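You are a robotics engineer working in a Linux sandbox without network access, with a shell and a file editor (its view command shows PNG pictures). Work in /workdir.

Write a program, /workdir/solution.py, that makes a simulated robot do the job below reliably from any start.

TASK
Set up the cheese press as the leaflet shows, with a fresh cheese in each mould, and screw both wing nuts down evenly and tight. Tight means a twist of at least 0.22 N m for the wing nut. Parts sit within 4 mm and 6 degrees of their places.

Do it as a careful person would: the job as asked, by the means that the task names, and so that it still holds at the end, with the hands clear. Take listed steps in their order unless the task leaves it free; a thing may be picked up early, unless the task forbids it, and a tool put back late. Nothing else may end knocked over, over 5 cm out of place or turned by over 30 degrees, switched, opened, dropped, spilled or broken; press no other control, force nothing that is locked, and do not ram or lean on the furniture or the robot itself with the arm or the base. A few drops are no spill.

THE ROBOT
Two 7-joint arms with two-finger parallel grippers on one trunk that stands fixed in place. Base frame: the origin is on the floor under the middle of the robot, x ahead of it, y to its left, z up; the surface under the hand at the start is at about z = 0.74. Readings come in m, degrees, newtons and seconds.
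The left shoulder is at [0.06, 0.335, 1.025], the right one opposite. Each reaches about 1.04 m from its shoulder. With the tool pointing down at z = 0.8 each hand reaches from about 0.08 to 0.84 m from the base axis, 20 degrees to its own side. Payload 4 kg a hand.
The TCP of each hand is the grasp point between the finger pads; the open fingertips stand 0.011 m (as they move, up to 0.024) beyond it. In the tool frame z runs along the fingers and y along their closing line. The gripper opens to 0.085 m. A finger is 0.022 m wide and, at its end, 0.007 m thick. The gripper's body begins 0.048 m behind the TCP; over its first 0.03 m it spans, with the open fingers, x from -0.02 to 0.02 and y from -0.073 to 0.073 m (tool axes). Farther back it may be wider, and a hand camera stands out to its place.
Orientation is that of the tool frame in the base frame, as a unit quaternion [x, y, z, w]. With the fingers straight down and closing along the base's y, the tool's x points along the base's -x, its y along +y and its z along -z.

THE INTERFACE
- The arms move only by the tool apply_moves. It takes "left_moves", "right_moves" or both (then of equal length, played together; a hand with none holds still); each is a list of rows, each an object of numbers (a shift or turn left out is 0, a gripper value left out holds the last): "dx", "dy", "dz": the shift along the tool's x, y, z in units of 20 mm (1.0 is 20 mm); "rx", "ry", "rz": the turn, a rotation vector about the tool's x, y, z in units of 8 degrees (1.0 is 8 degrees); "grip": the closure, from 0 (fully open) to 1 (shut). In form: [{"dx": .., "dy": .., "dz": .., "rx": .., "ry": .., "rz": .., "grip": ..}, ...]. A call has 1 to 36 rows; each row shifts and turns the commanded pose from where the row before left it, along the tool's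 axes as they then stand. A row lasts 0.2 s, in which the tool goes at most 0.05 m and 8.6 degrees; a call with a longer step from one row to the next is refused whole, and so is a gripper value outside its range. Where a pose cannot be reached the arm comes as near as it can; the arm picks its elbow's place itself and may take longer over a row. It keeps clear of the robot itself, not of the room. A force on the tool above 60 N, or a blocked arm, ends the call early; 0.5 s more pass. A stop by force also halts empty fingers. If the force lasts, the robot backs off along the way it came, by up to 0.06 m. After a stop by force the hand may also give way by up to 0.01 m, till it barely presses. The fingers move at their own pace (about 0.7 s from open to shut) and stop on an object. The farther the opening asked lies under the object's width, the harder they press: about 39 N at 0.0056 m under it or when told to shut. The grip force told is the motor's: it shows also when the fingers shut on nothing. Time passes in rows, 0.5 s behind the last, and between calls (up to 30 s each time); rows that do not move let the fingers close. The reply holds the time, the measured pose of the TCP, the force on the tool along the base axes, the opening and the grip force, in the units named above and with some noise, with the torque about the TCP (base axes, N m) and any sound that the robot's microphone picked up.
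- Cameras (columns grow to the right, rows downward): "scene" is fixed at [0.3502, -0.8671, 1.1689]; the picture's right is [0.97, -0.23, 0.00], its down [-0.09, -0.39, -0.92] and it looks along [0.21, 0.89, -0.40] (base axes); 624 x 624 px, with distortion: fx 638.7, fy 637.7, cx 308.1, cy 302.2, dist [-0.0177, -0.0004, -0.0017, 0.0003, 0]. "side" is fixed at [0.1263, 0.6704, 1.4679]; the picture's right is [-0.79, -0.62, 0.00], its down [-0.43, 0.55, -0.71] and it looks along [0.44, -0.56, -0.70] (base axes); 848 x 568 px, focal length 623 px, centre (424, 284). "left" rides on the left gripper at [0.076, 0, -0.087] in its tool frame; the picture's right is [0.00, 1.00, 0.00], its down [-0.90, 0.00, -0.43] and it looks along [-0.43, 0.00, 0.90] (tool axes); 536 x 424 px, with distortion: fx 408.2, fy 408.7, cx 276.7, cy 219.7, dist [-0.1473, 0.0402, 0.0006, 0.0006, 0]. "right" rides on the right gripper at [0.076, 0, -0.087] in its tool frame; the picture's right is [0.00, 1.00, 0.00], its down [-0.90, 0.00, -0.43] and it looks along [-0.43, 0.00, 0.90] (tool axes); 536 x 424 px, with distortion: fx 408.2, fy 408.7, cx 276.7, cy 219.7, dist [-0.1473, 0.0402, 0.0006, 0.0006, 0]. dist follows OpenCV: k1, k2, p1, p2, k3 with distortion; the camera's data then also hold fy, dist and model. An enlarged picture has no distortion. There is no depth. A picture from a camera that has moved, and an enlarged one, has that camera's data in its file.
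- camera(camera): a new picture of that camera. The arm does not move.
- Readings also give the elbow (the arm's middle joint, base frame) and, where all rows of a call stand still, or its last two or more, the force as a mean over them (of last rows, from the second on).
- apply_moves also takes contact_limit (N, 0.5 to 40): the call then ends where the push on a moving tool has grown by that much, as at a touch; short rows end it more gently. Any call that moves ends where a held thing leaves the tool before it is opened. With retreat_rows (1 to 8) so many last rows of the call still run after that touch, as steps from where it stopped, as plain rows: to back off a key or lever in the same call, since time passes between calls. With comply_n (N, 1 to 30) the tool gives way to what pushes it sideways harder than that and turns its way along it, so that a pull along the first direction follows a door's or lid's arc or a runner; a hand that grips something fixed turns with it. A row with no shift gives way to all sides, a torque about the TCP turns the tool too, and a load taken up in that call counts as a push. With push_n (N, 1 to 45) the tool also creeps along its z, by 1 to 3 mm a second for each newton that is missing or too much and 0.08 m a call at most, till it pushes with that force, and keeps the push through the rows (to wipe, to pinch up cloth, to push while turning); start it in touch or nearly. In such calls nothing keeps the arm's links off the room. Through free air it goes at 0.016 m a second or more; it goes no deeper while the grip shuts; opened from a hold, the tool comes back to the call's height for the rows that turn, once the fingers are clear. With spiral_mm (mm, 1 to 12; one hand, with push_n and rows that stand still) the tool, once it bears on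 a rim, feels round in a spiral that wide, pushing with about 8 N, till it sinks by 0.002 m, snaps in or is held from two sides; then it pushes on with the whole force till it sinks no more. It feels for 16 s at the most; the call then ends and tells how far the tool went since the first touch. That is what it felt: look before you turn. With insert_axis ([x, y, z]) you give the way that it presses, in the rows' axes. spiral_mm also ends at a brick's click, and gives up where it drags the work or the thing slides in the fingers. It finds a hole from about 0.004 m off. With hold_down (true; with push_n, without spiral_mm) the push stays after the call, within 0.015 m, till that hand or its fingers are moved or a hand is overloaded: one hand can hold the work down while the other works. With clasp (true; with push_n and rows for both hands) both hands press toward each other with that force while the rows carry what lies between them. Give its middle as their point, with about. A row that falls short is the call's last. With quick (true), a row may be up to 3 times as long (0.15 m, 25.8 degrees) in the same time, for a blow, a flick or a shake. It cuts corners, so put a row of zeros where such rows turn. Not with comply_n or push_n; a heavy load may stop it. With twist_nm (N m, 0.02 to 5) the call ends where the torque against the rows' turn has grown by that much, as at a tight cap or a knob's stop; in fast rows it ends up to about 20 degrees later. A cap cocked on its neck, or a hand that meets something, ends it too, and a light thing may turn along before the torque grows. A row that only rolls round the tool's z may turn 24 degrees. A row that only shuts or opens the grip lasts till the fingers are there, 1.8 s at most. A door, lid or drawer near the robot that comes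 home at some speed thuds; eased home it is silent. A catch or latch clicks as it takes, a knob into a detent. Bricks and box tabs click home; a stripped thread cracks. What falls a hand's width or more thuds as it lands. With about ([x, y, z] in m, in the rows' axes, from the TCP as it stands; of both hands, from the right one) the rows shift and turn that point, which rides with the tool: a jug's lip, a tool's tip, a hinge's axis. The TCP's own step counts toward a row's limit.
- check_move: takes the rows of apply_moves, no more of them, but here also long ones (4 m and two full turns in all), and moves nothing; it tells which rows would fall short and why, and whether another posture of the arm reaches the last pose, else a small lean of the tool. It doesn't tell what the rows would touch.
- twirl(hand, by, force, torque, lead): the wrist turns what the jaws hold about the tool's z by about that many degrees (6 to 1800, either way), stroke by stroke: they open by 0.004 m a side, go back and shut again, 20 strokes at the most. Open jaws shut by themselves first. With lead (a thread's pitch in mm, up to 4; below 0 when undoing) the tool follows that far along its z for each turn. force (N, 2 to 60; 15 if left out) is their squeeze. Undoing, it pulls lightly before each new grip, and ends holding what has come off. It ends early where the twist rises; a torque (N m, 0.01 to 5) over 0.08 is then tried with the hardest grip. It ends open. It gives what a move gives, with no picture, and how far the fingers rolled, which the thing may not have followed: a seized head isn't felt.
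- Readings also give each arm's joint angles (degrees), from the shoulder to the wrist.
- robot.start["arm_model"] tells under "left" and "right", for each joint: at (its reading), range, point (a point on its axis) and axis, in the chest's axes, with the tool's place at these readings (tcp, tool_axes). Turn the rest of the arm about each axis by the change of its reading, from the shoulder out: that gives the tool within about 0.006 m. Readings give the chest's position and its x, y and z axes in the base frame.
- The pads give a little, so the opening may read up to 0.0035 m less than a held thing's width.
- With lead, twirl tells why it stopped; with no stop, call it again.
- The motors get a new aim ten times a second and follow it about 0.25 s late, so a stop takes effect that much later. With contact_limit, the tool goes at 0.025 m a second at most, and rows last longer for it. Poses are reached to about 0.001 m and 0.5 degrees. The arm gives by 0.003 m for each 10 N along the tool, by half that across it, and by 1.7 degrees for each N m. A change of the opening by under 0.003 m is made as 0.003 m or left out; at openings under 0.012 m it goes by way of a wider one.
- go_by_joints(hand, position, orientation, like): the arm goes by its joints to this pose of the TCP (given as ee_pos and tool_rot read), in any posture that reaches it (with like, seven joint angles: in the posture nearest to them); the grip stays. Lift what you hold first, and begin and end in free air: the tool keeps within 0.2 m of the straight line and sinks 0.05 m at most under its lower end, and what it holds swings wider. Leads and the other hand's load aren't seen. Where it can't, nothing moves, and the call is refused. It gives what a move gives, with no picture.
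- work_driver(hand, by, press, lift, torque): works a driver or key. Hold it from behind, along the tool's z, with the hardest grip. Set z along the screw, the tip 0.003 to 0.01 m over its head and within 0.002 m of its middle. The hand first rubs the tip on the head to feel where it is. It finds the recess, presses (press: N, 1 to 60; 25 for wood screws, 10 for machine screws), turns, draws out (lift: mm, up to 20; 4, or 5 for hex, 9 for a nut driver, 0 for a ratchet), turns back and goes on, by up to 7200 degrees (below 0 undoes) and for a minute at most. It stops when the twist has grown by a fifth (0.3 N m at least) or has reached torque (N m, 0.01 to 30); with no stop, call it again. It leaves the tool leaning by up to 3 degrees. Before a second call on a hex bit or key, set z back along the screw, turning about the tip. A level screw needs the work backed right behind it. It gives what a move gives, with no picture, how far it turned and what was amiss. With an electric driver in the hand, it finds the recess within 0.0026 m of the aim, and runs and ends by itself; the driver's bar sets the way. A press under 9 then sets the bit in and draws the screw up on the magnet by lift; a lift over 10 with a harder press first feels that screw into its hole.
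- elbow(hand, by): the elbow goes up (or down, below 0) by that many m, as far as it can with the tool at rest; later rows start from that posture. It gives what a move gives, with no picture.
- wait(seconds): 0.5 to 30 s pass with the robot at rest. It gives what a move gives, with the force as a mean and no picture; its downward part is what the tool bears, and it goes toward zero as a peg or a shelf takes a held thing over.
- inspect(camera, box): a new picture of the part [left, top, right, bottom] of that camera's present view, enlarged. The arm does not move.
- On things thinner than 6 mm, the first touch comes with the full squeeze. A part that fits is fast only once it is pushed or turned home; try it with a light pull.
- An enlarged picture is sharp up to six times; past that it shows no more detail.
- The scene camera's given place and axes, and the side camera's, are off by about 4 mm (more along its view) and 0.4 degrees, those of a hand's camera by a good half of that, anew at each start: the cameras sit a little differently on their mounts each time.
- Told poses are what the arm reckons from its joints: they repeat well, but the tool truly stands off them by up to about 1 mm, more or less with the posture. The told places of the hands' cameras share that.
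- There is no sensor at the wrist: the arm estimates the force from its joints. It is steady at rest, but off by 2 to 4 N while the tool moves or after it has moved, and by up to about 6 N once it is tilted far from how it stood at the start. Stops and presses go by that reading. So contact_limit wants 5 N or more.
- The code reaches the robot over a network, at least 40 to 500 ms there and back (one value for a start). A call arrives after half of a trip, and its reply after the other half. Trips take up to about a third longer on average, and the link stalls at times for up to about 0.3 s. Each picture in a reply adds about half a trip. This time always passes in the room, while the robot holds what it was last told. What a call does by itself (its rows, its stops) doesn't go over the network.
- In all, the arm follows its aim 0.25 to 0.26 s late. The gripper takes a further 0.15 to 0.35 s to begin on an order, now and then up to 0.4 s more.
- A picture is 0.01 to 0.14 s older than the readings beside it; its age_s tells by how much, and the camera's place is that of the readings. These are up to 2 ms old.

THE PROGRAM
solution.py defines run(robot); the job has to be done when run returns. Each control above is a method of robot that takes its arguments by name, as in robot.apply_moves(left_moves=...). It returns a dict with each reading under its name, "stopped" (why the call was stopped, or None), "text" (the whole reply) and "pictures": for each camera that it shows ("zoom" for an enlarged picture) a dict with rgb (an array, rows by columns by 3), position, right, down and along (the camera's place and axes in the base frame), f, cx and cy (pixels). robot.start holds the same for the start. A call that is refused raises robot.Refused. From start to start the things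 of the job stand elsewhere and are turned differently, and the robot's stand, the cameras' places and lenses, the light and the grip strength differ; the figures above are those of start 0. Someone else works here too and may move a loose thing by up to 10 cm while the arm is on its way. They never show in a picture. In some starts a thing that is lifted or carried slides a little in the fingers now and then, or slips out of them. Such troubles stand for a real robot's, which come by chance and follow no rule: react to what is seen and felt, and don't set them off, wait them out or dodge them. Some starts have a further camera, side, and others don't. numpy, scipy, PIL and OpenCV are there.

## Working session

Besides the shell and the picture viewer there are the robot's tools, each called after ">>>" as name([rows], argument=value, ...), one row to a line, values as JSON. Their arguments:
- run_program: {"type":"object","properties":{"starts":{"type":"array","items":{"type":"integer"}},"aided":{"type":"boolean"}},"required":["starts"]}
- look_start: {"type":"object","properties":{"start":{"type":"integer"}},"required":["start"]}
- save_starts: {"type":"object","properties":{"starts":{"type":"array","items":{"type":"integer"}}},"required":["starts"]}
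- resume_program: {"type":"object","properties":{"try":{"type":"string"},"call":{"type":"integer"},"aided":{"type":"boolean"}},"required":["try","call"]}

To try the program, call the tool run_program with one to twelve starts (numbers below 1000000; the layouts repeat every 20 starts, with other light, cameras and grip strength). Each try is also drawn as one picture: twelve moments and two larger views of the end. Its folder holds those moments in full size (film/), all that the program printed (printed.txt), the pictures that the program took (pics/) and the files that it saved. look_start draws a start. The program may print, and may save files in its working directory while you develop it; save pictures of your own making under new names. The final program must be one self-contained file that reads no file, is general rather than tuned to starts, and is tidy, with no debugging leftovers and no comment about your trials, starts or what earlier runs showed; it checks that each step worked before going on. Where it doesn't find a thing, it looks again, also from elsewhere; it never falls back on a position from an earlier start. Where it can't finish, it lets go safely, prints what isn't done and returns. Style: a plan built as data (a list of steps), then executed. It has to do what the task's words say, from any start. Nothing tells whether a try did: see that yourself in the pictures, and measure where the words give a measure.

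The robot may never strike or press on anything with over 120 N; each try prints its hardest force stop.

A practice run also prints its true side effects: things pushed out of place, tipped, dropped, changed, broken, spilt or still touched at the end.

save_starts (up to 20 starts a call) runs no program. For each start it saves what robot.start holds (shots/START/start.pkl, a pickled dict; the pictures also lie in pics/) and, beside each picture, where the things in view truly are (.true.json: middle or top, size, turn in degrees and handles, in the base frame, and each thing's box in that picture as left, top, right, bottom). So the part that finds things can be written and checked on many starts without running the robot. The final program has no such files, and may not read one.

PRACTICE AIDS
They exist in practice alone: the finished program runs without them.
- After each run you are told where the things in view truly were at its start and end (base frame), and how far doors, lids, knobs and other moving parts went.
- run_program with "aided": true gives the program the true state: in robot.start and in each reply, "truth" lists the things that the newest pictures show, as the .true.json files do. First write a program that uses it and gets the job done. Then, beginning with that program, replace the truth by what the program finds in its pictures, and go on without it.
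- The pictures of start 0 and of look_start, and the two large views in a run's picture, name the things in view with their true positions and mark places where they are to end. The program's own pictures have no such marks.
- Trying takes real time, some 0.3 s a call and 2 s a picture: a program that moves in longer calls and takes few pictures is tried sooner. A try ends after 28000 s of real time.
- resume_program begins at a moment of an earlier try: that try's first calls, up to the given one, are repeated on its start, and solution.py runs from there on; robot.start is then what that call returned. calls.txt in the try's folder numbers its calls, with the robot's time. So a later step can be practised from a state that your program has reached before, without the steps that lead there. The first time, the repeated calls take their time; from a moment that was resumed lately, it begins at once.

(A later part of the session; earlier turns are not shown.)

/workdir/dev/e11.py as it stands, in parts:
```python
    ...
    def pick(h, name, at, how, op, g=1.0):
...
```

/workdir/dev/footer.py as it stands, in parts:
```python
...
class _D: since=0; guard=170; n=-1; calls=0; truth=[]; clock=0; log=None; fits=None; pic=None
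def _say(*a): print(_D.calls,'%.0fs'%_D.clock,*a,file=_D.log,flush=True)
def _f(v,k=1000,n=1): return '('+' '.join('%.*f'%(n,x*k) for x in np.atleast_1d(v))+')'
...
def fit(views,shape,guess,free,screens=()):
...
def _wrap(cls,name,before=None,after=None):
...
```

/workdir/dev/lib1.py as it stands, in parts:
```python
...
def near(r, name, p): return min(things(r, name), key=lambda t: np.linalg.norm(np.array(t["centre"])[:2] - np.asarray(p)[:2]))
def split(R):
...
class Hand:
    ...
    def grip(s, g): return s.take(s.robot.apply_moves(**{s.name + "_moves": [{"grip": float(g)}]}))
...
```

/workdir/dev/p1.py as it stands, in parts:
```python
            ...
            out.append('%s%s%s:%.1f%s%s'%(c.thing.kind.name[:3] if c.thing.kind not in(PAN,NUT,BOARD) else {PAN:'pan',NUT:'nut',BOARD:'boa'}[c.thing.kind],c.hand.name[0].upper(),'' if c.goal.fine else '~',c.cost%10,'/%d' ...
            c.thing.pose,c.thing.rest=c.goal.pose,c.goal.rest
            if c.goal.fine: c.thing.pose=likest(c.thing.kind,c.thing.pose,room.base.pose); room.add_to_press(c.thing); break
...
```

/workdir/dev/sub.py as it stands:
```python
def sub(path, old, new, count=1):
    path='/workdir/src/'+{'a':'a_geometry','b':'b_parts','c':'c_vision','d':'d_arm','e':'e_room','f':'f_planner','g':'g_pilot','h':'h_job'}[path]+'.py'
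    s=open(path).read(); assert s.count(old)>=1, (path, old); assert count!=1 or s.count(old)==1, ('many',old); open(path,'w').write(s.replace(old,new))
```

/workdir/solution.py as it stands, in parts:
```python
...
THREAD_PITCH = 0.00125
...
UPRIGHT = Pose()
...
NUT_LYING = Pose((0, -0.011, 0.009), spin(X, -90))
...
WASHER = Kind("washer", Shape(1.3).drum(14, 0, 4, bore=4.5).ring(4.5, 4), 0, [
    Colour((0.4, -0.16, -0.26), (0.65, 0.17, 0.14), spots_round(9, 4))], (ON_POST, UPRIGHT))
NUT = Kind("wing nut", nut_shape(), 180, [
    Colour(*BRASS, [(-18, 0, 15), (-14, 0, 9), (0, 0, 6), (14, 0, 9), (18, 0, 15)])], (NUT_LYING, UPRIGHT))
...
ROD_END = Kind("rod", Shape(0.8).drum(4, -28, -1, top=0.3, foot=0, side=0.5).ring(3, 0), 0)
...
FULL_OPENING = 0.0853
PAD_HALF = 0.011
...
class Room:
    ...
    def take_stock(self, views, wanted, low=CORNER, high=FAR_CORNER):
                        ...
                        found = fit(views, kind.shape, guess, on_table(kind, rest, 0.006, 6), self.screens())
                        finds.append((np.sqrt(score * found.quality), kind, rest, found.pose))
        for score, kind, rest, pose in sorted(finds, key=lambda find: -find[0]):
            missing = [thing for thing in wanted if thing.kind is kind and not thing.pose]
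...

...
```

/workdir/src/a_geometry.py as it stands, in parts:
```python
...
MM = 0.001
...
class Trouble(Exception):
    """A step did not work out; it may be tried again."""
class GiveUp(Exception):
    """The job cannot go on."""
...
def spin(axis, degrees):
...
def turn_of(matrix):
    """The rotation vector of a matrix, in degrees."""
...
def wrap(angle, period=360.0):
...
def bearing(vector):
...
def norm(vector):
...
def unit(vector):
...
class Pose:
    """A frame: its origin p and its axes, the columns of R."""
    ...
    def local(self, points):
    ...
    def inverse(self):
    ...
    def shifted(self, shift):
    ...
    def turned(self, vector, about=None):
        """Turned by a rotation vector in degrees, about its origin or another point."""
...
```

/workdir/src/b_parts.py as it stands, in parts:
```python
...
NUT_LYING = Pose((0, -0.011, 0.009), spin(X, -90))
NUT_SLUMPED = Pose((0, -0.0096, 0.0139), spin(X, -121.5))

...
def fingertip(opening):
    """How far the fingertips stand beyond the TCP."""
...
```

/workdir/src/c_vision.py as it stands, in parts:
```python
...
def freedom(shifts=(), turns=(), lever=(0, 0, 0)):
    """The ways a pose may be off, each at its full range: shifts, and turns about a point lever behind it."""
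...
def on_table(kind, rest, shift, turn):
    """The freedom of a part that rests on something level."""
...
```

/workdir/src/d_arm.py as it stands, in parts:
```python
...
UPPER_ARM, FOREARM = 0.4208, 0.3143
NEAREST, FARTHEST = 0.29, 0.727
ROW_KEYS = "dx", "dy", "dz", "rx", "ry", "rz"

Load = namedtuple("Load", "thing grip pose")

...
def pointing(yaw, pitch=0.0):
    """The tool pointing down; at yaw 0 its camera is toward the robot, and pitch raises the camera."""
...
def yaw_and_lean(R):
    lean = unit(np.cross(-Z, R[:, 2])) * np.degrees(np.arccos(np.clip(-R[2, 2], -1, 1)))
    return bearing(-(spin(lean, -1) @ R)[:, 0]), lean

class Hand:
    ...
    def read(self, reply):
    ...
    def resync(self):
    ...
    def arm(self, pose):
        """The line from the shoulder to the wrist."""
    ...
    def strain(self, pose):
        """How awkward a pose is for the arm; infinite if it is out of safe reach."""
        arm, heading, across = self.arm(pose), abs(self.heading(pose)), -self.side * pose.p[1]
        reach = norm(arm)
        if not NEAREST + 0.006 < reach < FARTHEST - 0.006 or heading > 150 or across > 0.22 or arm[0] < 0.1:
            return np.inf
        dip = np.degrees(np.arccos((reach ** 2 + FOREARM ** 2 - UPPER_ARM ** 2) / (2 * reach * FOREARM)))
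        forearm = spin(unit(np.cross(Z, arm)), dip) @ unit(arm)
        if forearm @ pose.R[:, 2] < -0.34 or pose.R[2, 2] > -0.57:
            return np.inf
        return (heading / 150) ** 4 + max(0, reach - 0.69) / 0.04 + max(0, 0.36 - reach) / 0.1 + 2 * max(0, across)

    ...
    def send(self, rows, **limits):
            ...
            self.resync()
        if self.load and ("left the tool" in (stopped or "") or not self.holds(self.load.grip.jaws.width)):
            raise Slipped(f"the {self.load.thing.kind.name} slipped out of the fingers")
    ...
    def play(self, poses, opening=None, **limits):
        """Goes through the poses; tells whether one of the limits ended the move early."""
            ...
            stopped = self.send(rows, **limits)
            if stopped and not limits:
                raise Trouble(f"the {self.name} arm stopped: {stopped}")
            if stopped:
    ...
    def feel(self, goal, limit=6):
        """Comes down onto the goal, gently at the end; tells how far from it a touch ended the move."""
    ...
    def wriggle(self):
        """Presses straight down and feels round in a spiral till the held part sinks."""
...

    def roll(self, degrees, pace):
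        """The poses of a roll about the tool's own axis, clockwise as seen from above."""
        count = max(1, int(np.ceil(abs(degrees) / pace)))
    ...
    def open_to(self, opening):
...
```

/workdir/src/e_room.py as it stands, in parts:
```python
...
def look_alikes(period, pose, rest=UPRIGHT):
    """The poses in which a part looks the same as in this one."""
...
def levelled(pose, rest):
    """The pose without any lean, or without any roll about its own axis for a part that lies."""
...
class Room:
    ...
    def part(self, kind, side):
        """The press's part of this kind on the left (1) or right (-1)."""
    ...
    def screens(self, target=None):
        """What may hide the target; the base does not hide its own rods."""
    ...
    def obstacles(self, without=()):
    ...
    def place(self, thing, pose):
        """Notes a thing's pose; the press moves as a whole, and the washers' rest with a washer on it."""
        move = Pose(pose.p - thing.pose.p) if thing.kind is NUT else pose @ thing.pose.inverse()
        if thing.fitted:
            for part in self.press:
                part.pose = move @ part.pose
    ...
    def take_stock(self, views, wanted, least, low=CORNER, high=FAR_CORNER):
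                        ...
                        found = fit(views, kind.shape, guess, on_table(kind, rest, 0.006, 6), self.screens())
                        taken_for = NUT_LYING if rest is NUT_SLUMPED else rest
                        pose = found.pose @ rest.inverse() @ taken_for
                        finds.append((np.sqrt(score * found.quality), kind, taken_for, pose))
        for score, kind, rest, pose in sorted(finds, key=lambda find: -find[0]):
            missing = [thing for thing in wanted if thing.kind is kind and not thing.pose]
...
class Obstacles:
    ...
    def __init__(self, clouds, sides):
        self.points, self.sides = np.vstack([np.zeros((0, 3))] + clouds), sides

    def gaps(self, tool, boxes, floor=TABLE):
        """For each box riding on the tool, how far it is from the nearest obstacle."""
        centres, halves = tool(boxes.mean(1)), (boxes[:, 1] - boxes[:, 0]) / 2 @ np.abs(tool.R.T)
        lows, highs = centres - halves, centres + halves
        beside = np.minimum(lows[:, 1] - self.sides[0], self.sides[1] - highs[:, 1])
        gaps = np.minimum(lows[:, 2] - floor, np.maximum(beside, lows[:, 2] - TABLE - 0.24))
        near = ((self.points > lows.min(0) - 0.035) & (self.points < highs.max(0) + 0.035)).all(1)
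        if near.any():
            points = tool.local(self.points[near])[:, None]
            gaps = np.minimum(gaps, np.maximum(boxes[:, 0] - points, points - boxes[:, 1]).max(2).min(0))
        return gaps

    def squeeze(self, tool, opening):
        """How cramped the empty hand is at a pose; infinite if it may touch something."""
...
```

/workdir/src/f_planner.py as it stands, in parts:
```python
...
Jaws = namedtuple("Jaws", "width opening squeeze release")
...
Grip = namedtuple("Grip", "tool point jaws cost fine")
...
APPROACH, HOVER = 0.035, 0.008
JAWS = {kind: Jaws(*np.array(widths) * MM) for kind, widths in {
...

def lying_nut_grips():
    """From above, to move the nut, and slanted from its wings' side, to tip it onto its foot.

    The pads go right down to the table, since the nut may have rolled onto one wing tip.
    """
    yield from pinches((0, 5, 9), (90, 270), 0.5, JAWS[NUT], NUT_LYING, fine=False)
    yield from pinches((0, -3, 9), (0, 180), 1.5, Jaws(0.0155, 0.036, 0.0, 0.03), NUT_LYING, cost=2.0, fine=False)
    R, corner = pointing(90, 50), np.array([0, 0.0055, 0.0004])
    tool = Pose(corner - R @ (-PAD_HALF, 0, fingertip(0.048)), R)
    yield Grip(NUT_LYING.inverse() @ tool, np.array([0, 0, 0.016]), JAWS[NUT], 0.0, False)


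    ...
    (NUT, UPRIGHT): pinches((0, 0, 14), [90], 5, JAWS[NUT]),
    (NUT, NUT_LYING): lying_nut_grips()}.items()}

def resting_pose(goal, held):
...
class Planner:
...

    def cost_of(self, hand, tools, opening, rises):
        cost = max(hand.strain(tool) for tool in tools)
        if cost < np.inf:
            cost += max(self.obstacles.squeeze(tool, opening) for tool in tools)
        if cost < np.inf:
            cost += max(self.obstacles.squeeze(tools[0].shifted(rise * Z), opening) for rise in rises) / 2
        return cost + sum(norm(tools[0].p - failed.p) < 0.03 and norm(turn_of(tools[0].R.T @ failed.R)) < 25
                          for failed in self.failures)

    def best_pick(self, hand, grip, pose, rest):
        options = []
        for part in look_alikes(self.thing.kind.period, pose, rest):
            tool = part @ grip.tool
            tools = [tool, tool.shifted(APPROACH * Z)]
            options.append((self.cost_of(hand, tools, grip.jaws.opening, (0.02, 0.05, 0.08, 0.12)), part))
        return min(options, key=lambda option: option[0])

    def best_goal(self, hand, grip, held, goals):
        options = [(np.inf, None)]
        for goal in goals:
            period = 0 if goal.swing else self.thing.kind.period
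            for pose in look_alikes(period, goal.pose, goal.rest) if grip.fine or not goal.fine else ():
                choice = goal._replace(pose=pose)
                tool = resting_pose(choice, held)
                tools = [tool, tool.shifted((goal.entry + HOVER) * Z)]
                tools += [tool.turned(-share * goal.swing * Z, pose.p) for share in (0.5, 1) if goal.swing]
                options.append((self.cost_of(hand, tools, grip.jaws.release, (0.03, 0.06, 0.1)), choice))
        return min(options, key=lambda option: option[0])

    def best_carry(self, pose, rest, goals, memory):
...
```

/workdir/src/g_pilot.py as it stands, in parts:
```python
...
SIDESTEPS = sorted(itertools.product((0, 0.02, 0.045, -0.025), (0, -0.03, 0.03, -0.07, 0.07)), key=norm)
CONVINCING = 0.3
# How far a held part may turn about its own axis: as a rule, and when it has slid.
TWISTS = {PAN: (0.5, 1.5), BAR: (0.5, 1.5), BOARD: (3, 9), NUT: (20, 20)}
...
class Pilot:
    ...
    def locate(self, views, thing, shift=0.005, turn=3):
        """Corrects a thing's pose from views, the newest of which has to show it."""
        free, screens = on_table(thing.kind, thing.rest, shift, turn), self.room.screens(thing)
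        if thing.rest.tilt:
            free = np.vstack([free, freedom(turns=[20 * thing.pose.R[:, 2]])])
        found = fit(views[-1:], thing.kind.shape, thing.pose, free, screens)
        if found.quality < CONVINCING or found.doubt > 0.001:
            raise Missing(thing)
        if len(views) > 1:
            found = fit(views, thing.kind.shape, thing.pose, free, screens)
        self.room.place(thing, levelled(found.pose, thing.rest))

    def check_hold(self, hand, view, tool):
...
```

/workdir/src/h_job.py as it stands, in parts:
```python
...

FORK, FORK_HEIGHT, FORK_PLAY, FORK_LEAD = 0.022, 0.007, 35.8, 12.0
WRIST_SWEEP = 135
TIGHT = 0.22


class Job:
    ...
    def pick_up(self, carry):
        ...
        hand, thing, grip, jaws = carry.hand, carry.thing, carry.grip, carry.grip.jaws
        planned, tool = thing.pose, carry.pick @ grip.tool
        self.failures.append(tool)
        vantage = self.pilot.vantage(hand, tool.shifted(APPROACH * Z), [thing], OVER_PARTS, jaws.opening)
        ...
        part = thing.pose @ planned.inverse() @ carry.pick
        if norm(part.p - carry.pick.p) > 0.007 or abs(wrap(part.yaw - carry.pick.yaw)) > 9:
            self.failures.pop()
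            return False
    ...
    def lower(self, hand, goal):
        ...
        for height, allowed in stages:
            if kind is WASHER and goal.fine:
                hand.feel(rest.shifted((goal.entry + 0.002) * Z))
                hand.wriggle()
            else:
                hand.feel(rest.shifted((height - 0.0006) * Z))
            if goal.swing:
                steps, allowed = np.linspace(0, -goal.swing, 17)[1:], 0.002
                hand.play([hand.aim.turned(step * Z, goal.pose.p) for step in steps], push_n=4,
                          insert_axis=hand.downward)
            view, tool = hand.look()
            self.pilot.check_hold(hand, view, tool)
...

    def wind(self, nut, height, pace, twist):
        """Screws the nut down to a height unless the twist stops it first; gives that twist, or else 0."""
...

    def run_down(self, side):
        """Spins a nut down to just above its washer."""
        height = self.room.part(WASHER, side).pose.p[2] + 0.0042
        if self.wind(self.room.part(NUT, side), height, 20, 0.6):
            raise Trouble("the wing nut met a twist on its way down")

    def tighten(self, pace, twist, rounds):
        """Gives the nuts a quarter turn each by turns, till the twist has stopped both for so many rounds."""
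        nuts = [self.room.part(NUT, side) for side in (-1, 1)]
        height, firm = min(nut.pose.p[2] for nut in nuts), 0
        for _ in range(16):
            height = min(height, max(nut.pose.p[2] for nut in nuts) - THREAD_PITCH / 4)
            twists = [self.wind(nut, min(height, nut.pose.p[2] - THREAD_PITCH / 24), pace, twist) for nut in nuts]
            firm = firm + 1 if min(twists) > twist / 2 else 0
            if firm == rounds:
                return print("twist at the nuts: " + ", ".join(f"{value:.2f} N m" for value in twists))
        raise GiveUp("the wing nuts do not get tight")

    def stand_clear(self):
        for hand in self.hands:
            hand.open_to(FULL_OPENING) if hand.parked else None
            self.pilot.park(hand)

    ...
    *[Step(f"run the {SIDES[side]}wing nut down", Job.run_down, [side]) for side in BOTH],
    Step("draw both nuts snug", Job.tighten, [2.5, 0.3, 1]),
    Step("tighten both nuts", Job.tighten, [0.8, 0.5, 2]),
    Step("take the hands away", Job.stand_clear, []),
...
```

```bash
cd /workdir && python - <<'E'
exec(open('dev/sub.py').read())
sub('b',"NUT_SLUMPED = Pose((0, -0.0096, 0.0139), spin(X, -121.5))","NUT_SLUMPED = Pose((0, -0.0096, 0.013), spin(X, -119.5))")
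sub('e','''                        taken_for = NUT_LYING if rest is NUT_SLUMPED else rest
                        pose = found.pose @ rest.inverse() @ taken_for
                        finds.append((np.sqrt(score * found.quality), kind, taken_for, pose))
''','''                        finds.append((np.sqrt(score * found.quality), kind, rest, found.pose))
''')
sub('e','''        move = Pose(pose.p - thing.pose.p) if thing.kind is NUT else pose @ thing.pose.inverse()
        if thing.fitted:
''','''        move = pose @ thing.pose.inverse()
        if thing.fitted and thing.kind is NUT:
            far_rod = 2 * self.base.pose.p - thing.pose.p
            swing = wrap(bearing(pose.p - far_rod) - bearing(thing.pose.p - far_rod))
            move = Pose(pose.p - thing.pose.p).turned(swing * Z, pose.p)
        if thing.fitted:
''')
sub('f','''def lying_nut_grips():
    """From above, to move the nut, and slanted from its wings' side, to tip it onto its foot.

    The pads go right down to the table, since the nut may have rolled onto one wing tip.
    """
    yield from pinches((0, 5, 9), (90, 270), 0.5, JAWS[NUT], NUT_LYING, fine=False)
    yield from pinches((0, -3, 9), (0, 180), 1.5, Jaws(0.0155, 0.036, 0.0, 0.03), NUT_LYING, cost=2.0, fine=False)
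    R, corner = pointing(90, 50), np.array([0, 0.0055, 0.0004])
    tool = Pose(corner - R @ (-PAD_HALF, 0, fingertip(0.048)), R)
    yield Grip(NUT_LYING.inverse() @ tool, np.array([0, 0, 0.016]), JAWS[NUT], 0.0, False)
''','''def lying_nut_grips(rest, length):
    """From above, to move the nut, and slanted from its wings' side, to tip it onto its foot.

    The pads go right down to the table, since the nut may have rolled onto one wing tip.
    """
    yield from pinches((0, 4, 8), (90, 270), 0.5, JAWS[NUT], rest, fine=False)
    yield from pinches((0, -3, 9), (0, 180), 1.5, Jaws(length, 0.036, 0.0, 0.03), rest, cost=2.0, fine=False)
    for slant, side in itertools.product((50, 40, 30, 20, 10), (1, -1)):
        R, corner = pointing(90 * side, slant * side), np.array([0, max(3.5, 12 - 0.3 * slant), 0.4]) * MM
        tool = Pose(corner - R @ (-side * PAD_HALF, 0, fingertip(JAWS[NUT].width)), R)
        yield Grip(rest.inverse() @ tool, 0.015 * Z, JAWS[NUT], 0.01 * (50 - slant) + 0.3 * (side < 0), False)
''')
sub('f',"(NUT, NUT_LYING): lying_nut_grips()}.items()}","(NUT, NUT_LYING): lying_nut_grips(NUT_LYING, 0.0155),\n    (NUT, NUT_SLUMPED): lying_nut_grips(NUT_SLUMPED, 0.0188)}.items()}")
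sub('f','''        for goal in goals:
            period = 0 if goal.swing else self.thing.kind.period
            for pose in look_alikes(period, goal.pose, goal.rest) if grip.fine or not goal.fine else ():
                choice = goal._replace(pose=pose)
                tool = resting_pose(choice, held)
                tools = [tool, tool.shifted((goal.entry + HOVER) * Z)]
                tools += [tool.turned(-share * goal.swing * Z, pose.p) for share in (0.5, 1) if goal.swing]
                options.append((self.cost_of(hand, tools, grip.jaws.release, (0.03, 0.06, 0.1)), choice))
        return min(options, key=lambda option: option[0])
''','''        for goal in (way for goal in goals if grip.fine or not goal.fine for way in self.ways_to(goal)):
            tool = resting_pose(goal, held)
            tools = [tool, tool.shifted((goal.entry + HOVER) * Z)]
            tools += [tool.turned(-share * goal.swing * Z, goal.pose.p) for share in (0.5, 1) if goal.swing]
            cost = self.cost_of(hand, tools, grip.jaws.release, (0.03, 0.06, 0.1))
            options.append((cost + 0.02 * abs(goal.pose.tilt - goal.rest.tilt), goal))
        return min(options, key=lambda option: option[0])
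''')
sub('f','''    def best_goal(self, hand, grip, held, goals):
''','''    def ways_to(self, goal):
        """The goals that come to the same as this one. A nut that is let go at a slant settles on its foot."""
        for pose in look_alikes(0 if goal.swing else self.thing.kind.period, goal.pose, goal.rest):
            yield goal._replace(pose=pose)
            if self.thing.kind is NUT and goal.rest is UPRIGHT and not goal.fine:
                yield goal._replace(pose=pose @ Pose(R=spin(X, -28)), drop=0.0048)

    def best_goal(self, hand, grip, held, goals):
''')
sub('g','''        free, screens = on_table(thing.kind, thing.rest, shift, turn), self.room.screens(thing)
        if thing.rest.tilt:
            free = np.vstack([free, freedom(turns=[20 * thing.pose.R[:, 2]])])
        found = fit(views[-1:], thing.kind.shape, thing.pose, free, screens)
        if found.quality < CONVINCING or found.doubt > 0.001:
            raise Missing(thing)
        if len(views) > 1:
            found = fit(views, thing.kind.shape, thing.pose, free, screens)
        self.room.place(thing, levelled(found.pose, thing.rest))
''','''        shape, screens, options = thing.kind.shape, self.room.screens(thing), []
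        for leeway, merit in (1, 1.15), (2.5, 1):
            for rest in (NUT_LYING, NUT_SLUMPED) if thing.rest.tilt else (thing.rest,):
                guess = thing.pose @ thing.rest.inverse() @ rest
                free = on_table(thing.kind, rest, leeway * shift, leeway * turn)
                if rest is NUT_LYING:
                    free = np.vstack([free, freedom(turns=[20 * guess.R[:, 2]])])
                found = fit(views[-1:], shape, guess, free, screens)
                options.append((merit * found.quality, found, rest))
            _, found, rest = max(options, key=lambda option: option[0])
            if found.quality > CLEAR:
                break
        if found.quality < CONVINCING or found.doubt > 0.001:
            raise Missing(thing)
        if len(views) > 1:
            found = fit(views, shape, found.pose, on_table(thing.kind, rest, 0.002, 1), screens)
        thing.rest = rest
        self.room.place(thing, levelled(found.pose, rest))
''')
sub('g',"CONVINCING = 0.3\n","CONVINCING, CLEAR = 0.33, 0.55\n")
sub('h','''        planned, tool = thing.pose, carry.pick @ grip.tool
''','''        planned, rest, tool = thing.pose, thing.rest, carry.pick @ grip.tool
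''')
sub('h',"        if norm(part.p - carry.pick.p) > 0.007 or abs(wrap(part.yaw - carry.pick.yaw)) > 9:\n","        if thing.rest is not rest or norm(part.p - carry.pick.p) > 0.007 or abs(wrap(part.yaw - carry.pick.yaw)) > 9:\n")
sub('d','''            if stopped and not limits:
''','''            if stopped and LET_GO in stopped:
                return self.move(poses[-1], **limits)
            if stopped and not limits:
''')
sub('d','''("left the tool" in (stopped or "") or''','''(LET_GO in (stopped or "") or''')
sub('d','''ROW_KEYS = "dx", "dy", "dz", "rx", "ry", "rz"
''','''ROW_KEYS = "dx", "dy", "dz", "rx", "ry", "rz"
LET_GO = "left the tool"
''')
sub('h',"0.022, 0.007, 35.8, 12.0","0.022, 0.007, 38.8, 12.0")
E
python dev/p1.py 0 1 2 3 4 5 6 7 8 9 | sed 's/ pan.*was[LR][^ ]* nut/ nut/' & python dev/p1.py 10 11 12 13 14 15 16 17 18 19 | sed 's/ pan.*was[LR][^ ]* nut/ nut/'; wait
```

```text
0 14s nutR~:1.4/50[6s] nutR:0.1 nutR~:2.3/10 nutL:1.4/8
1 81s nutR~:1.9/10[27s] nutR:0.5/28[19s] nutR~:0.7[22s] nutL~:1.5/40[8s] nutL:0.5/28
2 69s nutR~:1.5/40[19s] nutR:0.9/8[15s] nutR~:0.8[20s] nutL~:1.4/40[9s] nutR:0.8/28
3 14s nutR~:0.9/50[5s] nutR:0.1 nutR~:0.9/50 nutL:0.3
4 70s nutR~:1.9/20[25s] nutL:0.6/28[19s] nutR~:1.3[15s] nutL~:1.5/40[6s] nutL:0.6/28
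5 80s nutR~:1.7/10[25s] nutR:0.5/28[17s] nutR~:1.8/10[26s] nutL~:1.5/40[9s] nutL:1.0/8
6 22s nutR~:1.7/10[8s] nutR:0.5/28[4s] nutR~:1.7/10[4s] nutL:0.5/28
7 63s nutR~:1.2/50[18s] nutR:1.2/20[19s] nutR~:0.7[13s] nutL~:1.2/50[5s] nutL:0.1
8 66s nutR~:1.5/40[22s] nutR:0.9/8[14s] nutR~:1.4[20s] nutL~:1.3/50[6s] nutL:0.1
9 19s nutR~:1.5/50[10s] nutR:0.1 nutR~:2.0/50[3s] nutL:0.2
10 93s nutR~:1.5/40[33s] nutL:0.8/28[23s] nutR~:1.0[24s] nutL~:1.5/40[6s] nutL:1.4/8
11 117s nutR~:0.8[39s] nutL~:1.5/40[24s] nutL:0.6/28[17s] nutR~:0.8[25s] nutL~:1.5/40[8s] nutL:0.5/28
12 13s nutR~:1.0/50[4s] nutR:0.1 nutR~:1.7/20 nutL:0.6/28
13 14s nutR~:1.4/30[5s] nutR:0.8/28 nutR~:1.9/20 nutL:0.6/28
14 58s nutR~:1.7/20[20s] nutR:0.5/28[13s] nutR~:1.5/20[16s] nutR~:1.6/10[4s] nutL:1.5/8
15 18s nutR~:1.0/50[8s] nutR:0.1[4s] nutR~:1.5/40 nutL:1.0/8
16 80s nutR~:1.0/50[26s] nutR:0.1[20s] nutR~:0.9[22s] nutL~:1.5/40[8s] nutL:0.5/28
17 29s nutR~:1.5/40[10s] nutR:1.0/8[6s] nutR~:1.5/40[7s] nutL:0.9/8
18 10s nutR~:0.9/50 nutR:1.6/20 nutR~:1.6/10 nutL:0.5/28
19 89s nutR~:1.8/50[28s] nutR:0.1[23s] nutR~:0.7[25s] nutL~:1.5/40[8s] nutL:0.5/28
```

```bash
cd /workdir && sed -i 's/c.thing.pose,c.thing.rest=c.goal.pose,c.goal.rest/c.thing.pose,c.thing.rest=levelled(c.goal.pose,c.goal.rest),c.goal.rest/' dev/p1.py && python - <<'E'
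exec(open('dev/sub.py').read())
sub('d','''        arm, heading, across = self.arm(pose), abs(self.heading(pose)), -self.side * pose.p[1]
        reach = norm(arm)
        if not NEAREST + 0.006 < reach < FARTHEST - 0.006 or heading > 150 or across > 0.22 or arm[0] < 0.1:
            return np.inf
        dip = np.degrees(np.arccos((reach ** 2 + FOREARM ** 2 - UPPER_ARM ** 2) / (2 * reach * FOREARM)))
        forearm = spin(unit(np.cross(Z, arm)), dip) @ unit(arm)
        if forearm @ pose.R[:, 2] < -0.34 or pose.R[2, 2] > -0.57:
            return np.inf
''','''        arm, across = self.arm(pose), -self.side * pose.p[1]
        reach = np.sqrt(arm @ arm)
        if not NEAREST + 0.006 < reach < FARTHEST - 0.006 or pose.R[2, 2] > -0.57 or across > 0.22 or arm[0] < 0.1:
            return np.inf
        dip = np.degrees(np.arccos((reach ** 2 + FOREARM ** 2 - UPPER_ARM ** 2) / (2 * reach * FOREARM)))
        forearm, heading = spin(unit(np.array([-arm[1], arm[0], 0])), dip) @ arm / reach, abs(self.heading(pose))
        if forearm @ pose.R[:, 2] < -0.34 or heading > 150:
            return np.inf
''')
sub('d','''    lean = unit(np.cross(-Z, R[:, 2])) * np.degrees(np.arccos(np.clip(-R[2, 2], -1, 1)))
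''','''    lean = unit(np.array([R[1, 2], -R[0, 2], 0])) * np.degrees(np.arccos(min(-R[2, 2], 1)))
''')
sub('f','''    def cost_of(self, hand, tools, opening, rises):
        cost = max(hand.strain(tool) for tool in tools)
        if cost < np.inf:
            cost += max(self.obstacles.squeeze(tool, opening) for tool in tools)
        if cost < np.inf:
            cost += max(self.obstacles.squeeze(tools[0].shifted(rise * Z), opening) for rise in rises) / 2
        return cost + sum(norm(tools[0].p - failed.p) < 0.03 and norm(turn_of(tools[0].R.T @ failed.R)) < 25
                          for failed in self.failures)

    def best_pick(self, hand, grip, pose, rest):
        options = []
        for part in look_alikes(self.thing.kind.period, pose, rest):
            tool = part @ grip.tool
            tools = [tool, tool.shifted(APPROACH * Z)]
            options.append((self.cost_of(hand, tools, grip.jaws.opening, (0.02, 0.05, 0.08, 0.12)), part))
        return min(options, key=lambda option: option[0])
''','''    def cheapest(self, hand, options, opening):
        """The cost and the choice of the best option: a choice, its own cost, and the tool's poses for it."""
        strained = []
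        for choice, cost, tools in options:
            if hand.strain(tools[0]) < np.inf:
                cost += sum(norm(tools[0].p - failed.p) < 0.03 and norm(turn_of(tools[0].R.T @ failed.R)) < 25
                            for failed in self.failures)
                strained.append((cost + max(map(hand.strain, tools)), choice, tools))
        best = np.inf, None
        for cost, choice, tools in sorted(strained, key=lambda option: option[0]):
            above = [tools[0].shifted(rise * Z) for rise in (0.025, 0.055, 0.085, 0.12)]
            for share, poses in (1, tools), (0.5, above):
                if cost < best[0]:
                    cost += share * max(self.obstacles.squeeze(tool, opening) for tool in poses)
            if cost < best[0]:
                best = cost, choice
        return best

    def best_pick(self, hand, grip, pose, rest):
        options = [(part, 0.0, [part @ grip.tool, (part @ grip.tool).shifted(APPROACH * Z)])
                   for part in look_alikes(self.thing.kind.period, pose, rest)]
        return self.cheapest(hand, options, grip.jaws.opening)
''')
sub('f','''        options = [(np.inf, None)]
        for goal in (way for goal in goals if grip.fine or not goal.fine for way in self.ways_to(goal)):
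            tool = resting_pose(goal, held)
            tools = [tool, tool.shifted((goal.entry + HOVER) * Z)]
            tools += [tool.turned(-share * goal.swing * Z, goal.pose.p) for share in (0.5, 1) if goal.swing]
            cost = self.cost_of(hand, tools, grip.jaws.release, (0.03, 0.06, 0.1))
            options.append((cost + 0.02 * abs(goal.pose.tilt - goal.rest.tilt), goal))
        return min(options, key=lambda option: option[0])
''','''        options = []
        for goal in (way for goal in goals if grip.fine or not goal.fine for way in self.ways_to(goal)):
            tool = resting_pose(goal, held)
            tools = [tool, tool.shifted((goal.entry + HOVER) * Z)]
            tools += [tool.turned(-share * goal.swing * Z, goal.pose.p) for share in (0.5, 1) if goal.swing]
            options.append((goal, 100 * goal.drop * (not goal.fine), tools))
        return self.cheapest(hand, options, grip.jaws.release)
''')
E
python -m cProfile -s cumtime dev/p1.py 11 | head -32 | cut -c1-250
```

```text
11 79s panL:0.6 boaL:0.1 mouL:0.4 mouL:1.1/10 cheL:0.3 cheL:0.3 folL:0.0 folL:0.0 pusR:0.1 pusL:0.4 croR:1.6/20 wasR:0.5 wasL:0.9 nutR~:0.8[37s] nutL~:1.4/40[15s] nutR:0.1[9s] nutR~:0.8[13s] nutL~:1.4/40[4s] nutL:0.1
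         6492120 function calls (6354770 primitive calls) in 79.695 seconds

   Ordered by: cumulative time

   ncalls  tottime  percall  cumtime  percall filename:lineno(function)
    380/1    0.005    0.000   79.698   79.698 {built-in method builtins.exec}
        1    0.001    0.001   79.698   79.698 p1.py:1(<module>)
       19    0.001    0.000   78.877    4.151 solution:1465(choose)
       27    0.001    0.000   78.867    2.921 solution:1260(next_carry)
      542    0.107    0.000   77.896    0.144 solution:1221(best_carry)
     8899    0.206    0.000   76.029    0.009 solution:1182(cheapest)
200304/77601    0.094    0.000   74.281    0.001 {built-in method builtins.max}
    51370    0.039    0.000   72.393    0.001 solution:1195(<genexpr>)
    37062    0.397    0.000   72.354    0.002 solution:1099(squeeze)
    37062   28.778    0.001   71.067    0.002 solution:1087(gaps)
       12    0.003    0.000   66.564    5.547 solution:1241(stepping_stones)
   421909   41.243    0.000   41.243    0.000 {method 'reduce' of 'numpy.ufunc' objects}
     8347    0.057    0.000   40.458    0.005 solution:1200(best_pick)
      552    0.089    0.000   37.295    0.068 solution:1212(best_goal)
    62624    0.052    0.000   33.538    0.001 {method 'max' of 'numpy.ndarray' objects}
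    62624    0.024    0.000   33.486    0.001 _methods.py:41(_amax)
    37062    0.029    0.000    5.078    0.000 {method 'all' of 'numpy.ndarray' objects}
    37062    0.015    0.000    5.049    0.000 _methods.py:66(_all)
    76221    0.628    0.000    3.223    0.000 solution:770(strain)
   125696    0.074    0.000    2.548    0.000 {method 'min' of 'numpy.ndarray' objects}
   125696    0.037    0.000    2.474    0.000 _methods.py:45(_amin)
       56    0.004    0.000    1.872    0.033 __init__.py:1(<module>)
    45636    0.068    0.000    1.484    0.000 solution:762(heading)
   159970    0.411    0.000    1.423    0.000 solution:29(spin)
    45636    0.298    0.000    1.211    0.000 solution:728(yaw_and_lean)
   159970    0.982    0.000    0.982    0.000 {Rodrigues}
```

```bash
cd /workdir && python - <<'E'
exec(open('dev/sub.py').read())
sub('e','''        self.points, self.sides = np.vstack([np.zeros((0, 3))] + clouds), sides
''','''        self.points, self.sides = np.vstack([np.zeros((0, 3))] + clouds).T.astype(np.float32, order="C"), sides
''')
sub('e','''        centres, halves = tool(boxes.mean(1)), (boxes[:, 1] - boxes[:, 0]) / 2 @ np.abs(tool.R.T)
        lows, highs = centres - halves, centres + halves
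''','''        centres, halves = (boxes[:, 1] + boxes[:, 0]) / 2, (boxes[:, 1] - boxes[:, 0]) / 2
        lows, highs = (tool(centres) + sign * halves @ np.abs(tool.R.T) for sign in (-1, 1))
''')
sub('e','''        near = ((self.points > lows.min(0) - 0.035) & (self.points < highs.max(0) + 0.035)).all(1)
        if near.any():
            points = tool.local(self.points[near])[:, None]
            gaps = np.minimum(gaps, np.maximum(boxes[:, 0] - points, points - boxes[:, 1]).max(2).min(0))
''','''        near = ((self.points > lows.min(0)[:, None] - 0.035) & (self.points < highs.max(0)[:, None] + 0.035)).all(0)
        if near.any():
            x, y, z = (np.abs(along - centre[:, None]) - half[:, None]
                       for along, centre, half in zip(tool.local(self.points[:, near].T).T, centres.T, halves.T))
            gaps = np.minimum(gaps, np.maximum(np.maximum(x, y), z).min(1))
''')
E
python dev/p1.py 0 1 2 3 4 5 6 7 8 9 | sed 's/ pan.*was[LR][^ ]* nut/ nut/' & python dev/p1.py 10 11 12 13 14 15 16 17 18 19 | sed 's/ pan.*was[LR][^ ]* nut/ nut/'; wait
```

```text
0 2s nutR~:1.4/50 nutR:0.1 nutR~:2.2/10 nutL:0.1
1 13s nutR~:1.8/10[4s] nutR:0.2[3s] nutR~:0.7[4s] nutL~:1.4/40 nutL:0.1
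2 11s nutR~:1.4/40[3s] nutR:0.1 nutR~:0.8[3s] nutL~:1.4/40 nutL:0.1
3 2s nutR~:0.9/50 nutR:0.1 nutR~:0.9/50 nutL:0.3
4 10s nutR~:1.8/20[4s] nutR:0.2 nutR~:1.3 nutL~:1.4/40 nutL:0.1
5 8s nutR~:1.6/10 nutR:0.1 nutR~:1.8/10 nutL~:1.4/40 nutL:0.1
6 3s nutR~:1.6/10 nutR:0.1 nutR~:1.6/10 nutL:0.1
7 8s nutR~:1.2/50 nutR:1.2/20 nutR~:0.7 nutL~:1.2/50 nutL:0.1
8 10s nutR~:1.4/40[3s] nutR:0.1 nutR~:1.4 nutL~:1.3/50 nutL:0.1
9 2s nutR~:1.4/40 nutR:0.1 nutR~:2.0/50 nutL:0.2
10 16s nutR~:1.4/40[5s] nutR:0.1[4s] nutR~:1.0[4s] nutL~:1.5/40 nutL:0.1
11 20s nutR~:0.8[7s] nutL~:1.4/40[4s] nutR:0.1[3s] nutR~:0.8[4s] nutL~:1.4/40 nutL:0.1
12 2s nutR~:1.0/50 nutR:0.1 nutR~:1.7/20 nutL:0.2
13 2s nutR~:1.4/30 nutR:0.1 nutR~:1.8/20 nutL:0.2
14 8s nutR~:1.6/20 nutR:0.1 nutR~:1.5/20 nutR~:1.6/10 nutL:0.1
15 2s nutR~:1.0/50 nutR:0.1 nutR~:1.4/40 nutL:0.2
16 9s nutR~:1.0/50 nutR:0.1 nutR~:0.9 nutL~:1.4/40 nutL:0.1
17 3s nutR~:1.4/40 nutR:0.1 nutR~:1.4/40 nutL:0.1
18 2s nutR~:0.9/50 nutR:1.6/20 nutR~:1.6/10 nutL:0.1
19 10s nutR~:1.8/50[3s] nutR:0.1 nutR~:0.7 nutL~:1.4/40 nutL:0.1
```

```bash
cd /workdir && python - <<'E'
exec(open('dev/sub.py').read())
sub('h','''            if kind is WASHER and goal.fine:
                hand.feel(rest.shifted((goal.entry + 0.002) * Z))
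                hand.wriggle()
            else:
                hand.feel(rest.shifted((height - 0.0006) * Z))
            if goal.swing:
                steps, allowed = np.linspace(0, -goal.swing, 17)[1:], 0.002
                hand.play([hand.aim.turned(step * Z, goal.pose.p) for step in steps], push_n=4,
                          insert_axis=hand.downward)
''','''            if kind in (WASHER, NUT) and goal.fine:
                hand.feel(rest.shifted((goal.entry + 0.002) * Z))
                hand.wriggle()
            else:
                hand.feel(rest.shifted((height - 0.0006) * Z))
            if goal.swing:
                hand.screw_on(goal.swing)
''')
sub('d','''    def roll(self, degrees, pace):
''','''    def screw_on(self, degrees):
        """Turns the held nut onto its thread."""
        hub = self.aim(self.load.pose.p)
        self.play([self.aim.turned(-step * Z, hub) for step in np.linspace(0, degrees, 17)[1:]],
                  push_n=4, insert_axis=self.downward)

    def roll(self, degrees, pace):
''')
s=open('src/h_job.py').read()
a=s.index('    def wind(self'); b=s.index('    def stand_clear')
s=s[:a]+'''    def run_down(self, side):
        """Spins a nut down to just above its washer."""
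        nut, height = self.room.part(NUT, side), self.room.part(WASHER, side).pose.p[2] + 0.0046
        while (degrees := (nut.pose.p[2] - height) / THREAD_PITCH * 360) > 30:
            if self.stroke(nut, degrees, 20, 0.6):
                raise Trouble("the wing nut met a twist on its way down")

    def tighten(self, degrees, pace, twist, rounds):
        """Gives the nuts short turns by turns, till the twist has stopped both for so many rounds."""
        firm = 0
        for _ in range(16):
            twists = [self.stroke(self.room.part(NUT, side), degrees, pace, twist) for side in BOTH]
            firm = firm + 1 if min(twists) > twist / 2 else 0
            if firm == rounds:
                return print("twist at the nuts: " + ", ".join(f"{value:.2f} N m" for value in twists))
        raise GiveUp("the wing nuts do not get tight")

'''+s[b:]
s=s.replace("Job.tighten, [2.5, 0.3, 1]","Job.tighten, [100, 3, 0.3, 1]").replace("Job.tighten, [0.8, 0.5, 2]","Job.tighten, [40, 1.2, 0.5, 2]")
s=s.replace("TIGHT = 0.22\n","").replace("            hand.open_to(FULL_OPENING) if hand.parked else None\n","")
open('src/h_job.py','w').write(s)
E
cat > dev/x3.py <<'E'

PLAN[1:]=fittings(NUT, BOTH, ROD_END, x=0, z=-3.4, entry=4, swing=120, guides=[ROD_END])
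def _pull(hand,tag):
    up=-np.array(hand.downward)*.04; out=[]; hand.send([{}]*3); z0=hand.pose.p[2]; out.append('%.1f'%hand.force[2])
    for k in range(5):
        hand.send([dict(dx=up[0],dy=up[1],dz=up[2]),{},{},{}]); out.append('%.1f:%.1f'%((hand.pose.p[2]-z0)*1000,hand.force[2]))
    hand.send([dict(dx=-2*up[0],dy=-2*up[1],dz=-2*up[2])]*2+[{}]*2); out.append('back %.1f:%.1f'%((hand.pose.p[2]-z0)*1000,hand.force[2])); hand.resync()
    _say('PULL',tag,*out,[t['foot_top_z'][0] for t in _D.truth if t['name']=='wing nut'])
def _wr(s): _pull(s,'air'); s._z=s.pose.p
_wrap(Hand,'wriggle',_wr,lambda s,r:_say('WRIGGLE',_f(s.pose.p-s._z),'nut z %.1f'%((s.pose@s.load.pose).p[2]*1000),s.force,[l for l in _D.reply['text'].split('\n') if 'spiral' in l or 'touch' in l or 'felt' in l][:2]))
_wrap(Hand,'screw_on',None,lambda s,r,d:(_say('SCREW',_f(s.pose.p-s._z),'nut z %.1f'%((s.pose@s.load.pose).p[2]*1000),s.force),_pull(s,'on')))
_wrap(Hand,'grasp',None,lambda s,r,j:_say('   grasp',r,s.opening,s.force,[(t['tilt'],t['foot_top_z']) for t in _D.truth if t['name']=='wing nut' and norm(t['centre']-s.pose.p)<.04]))
E
python dev/build.py extra=dev/x3.py
```

```text
(no output)
```

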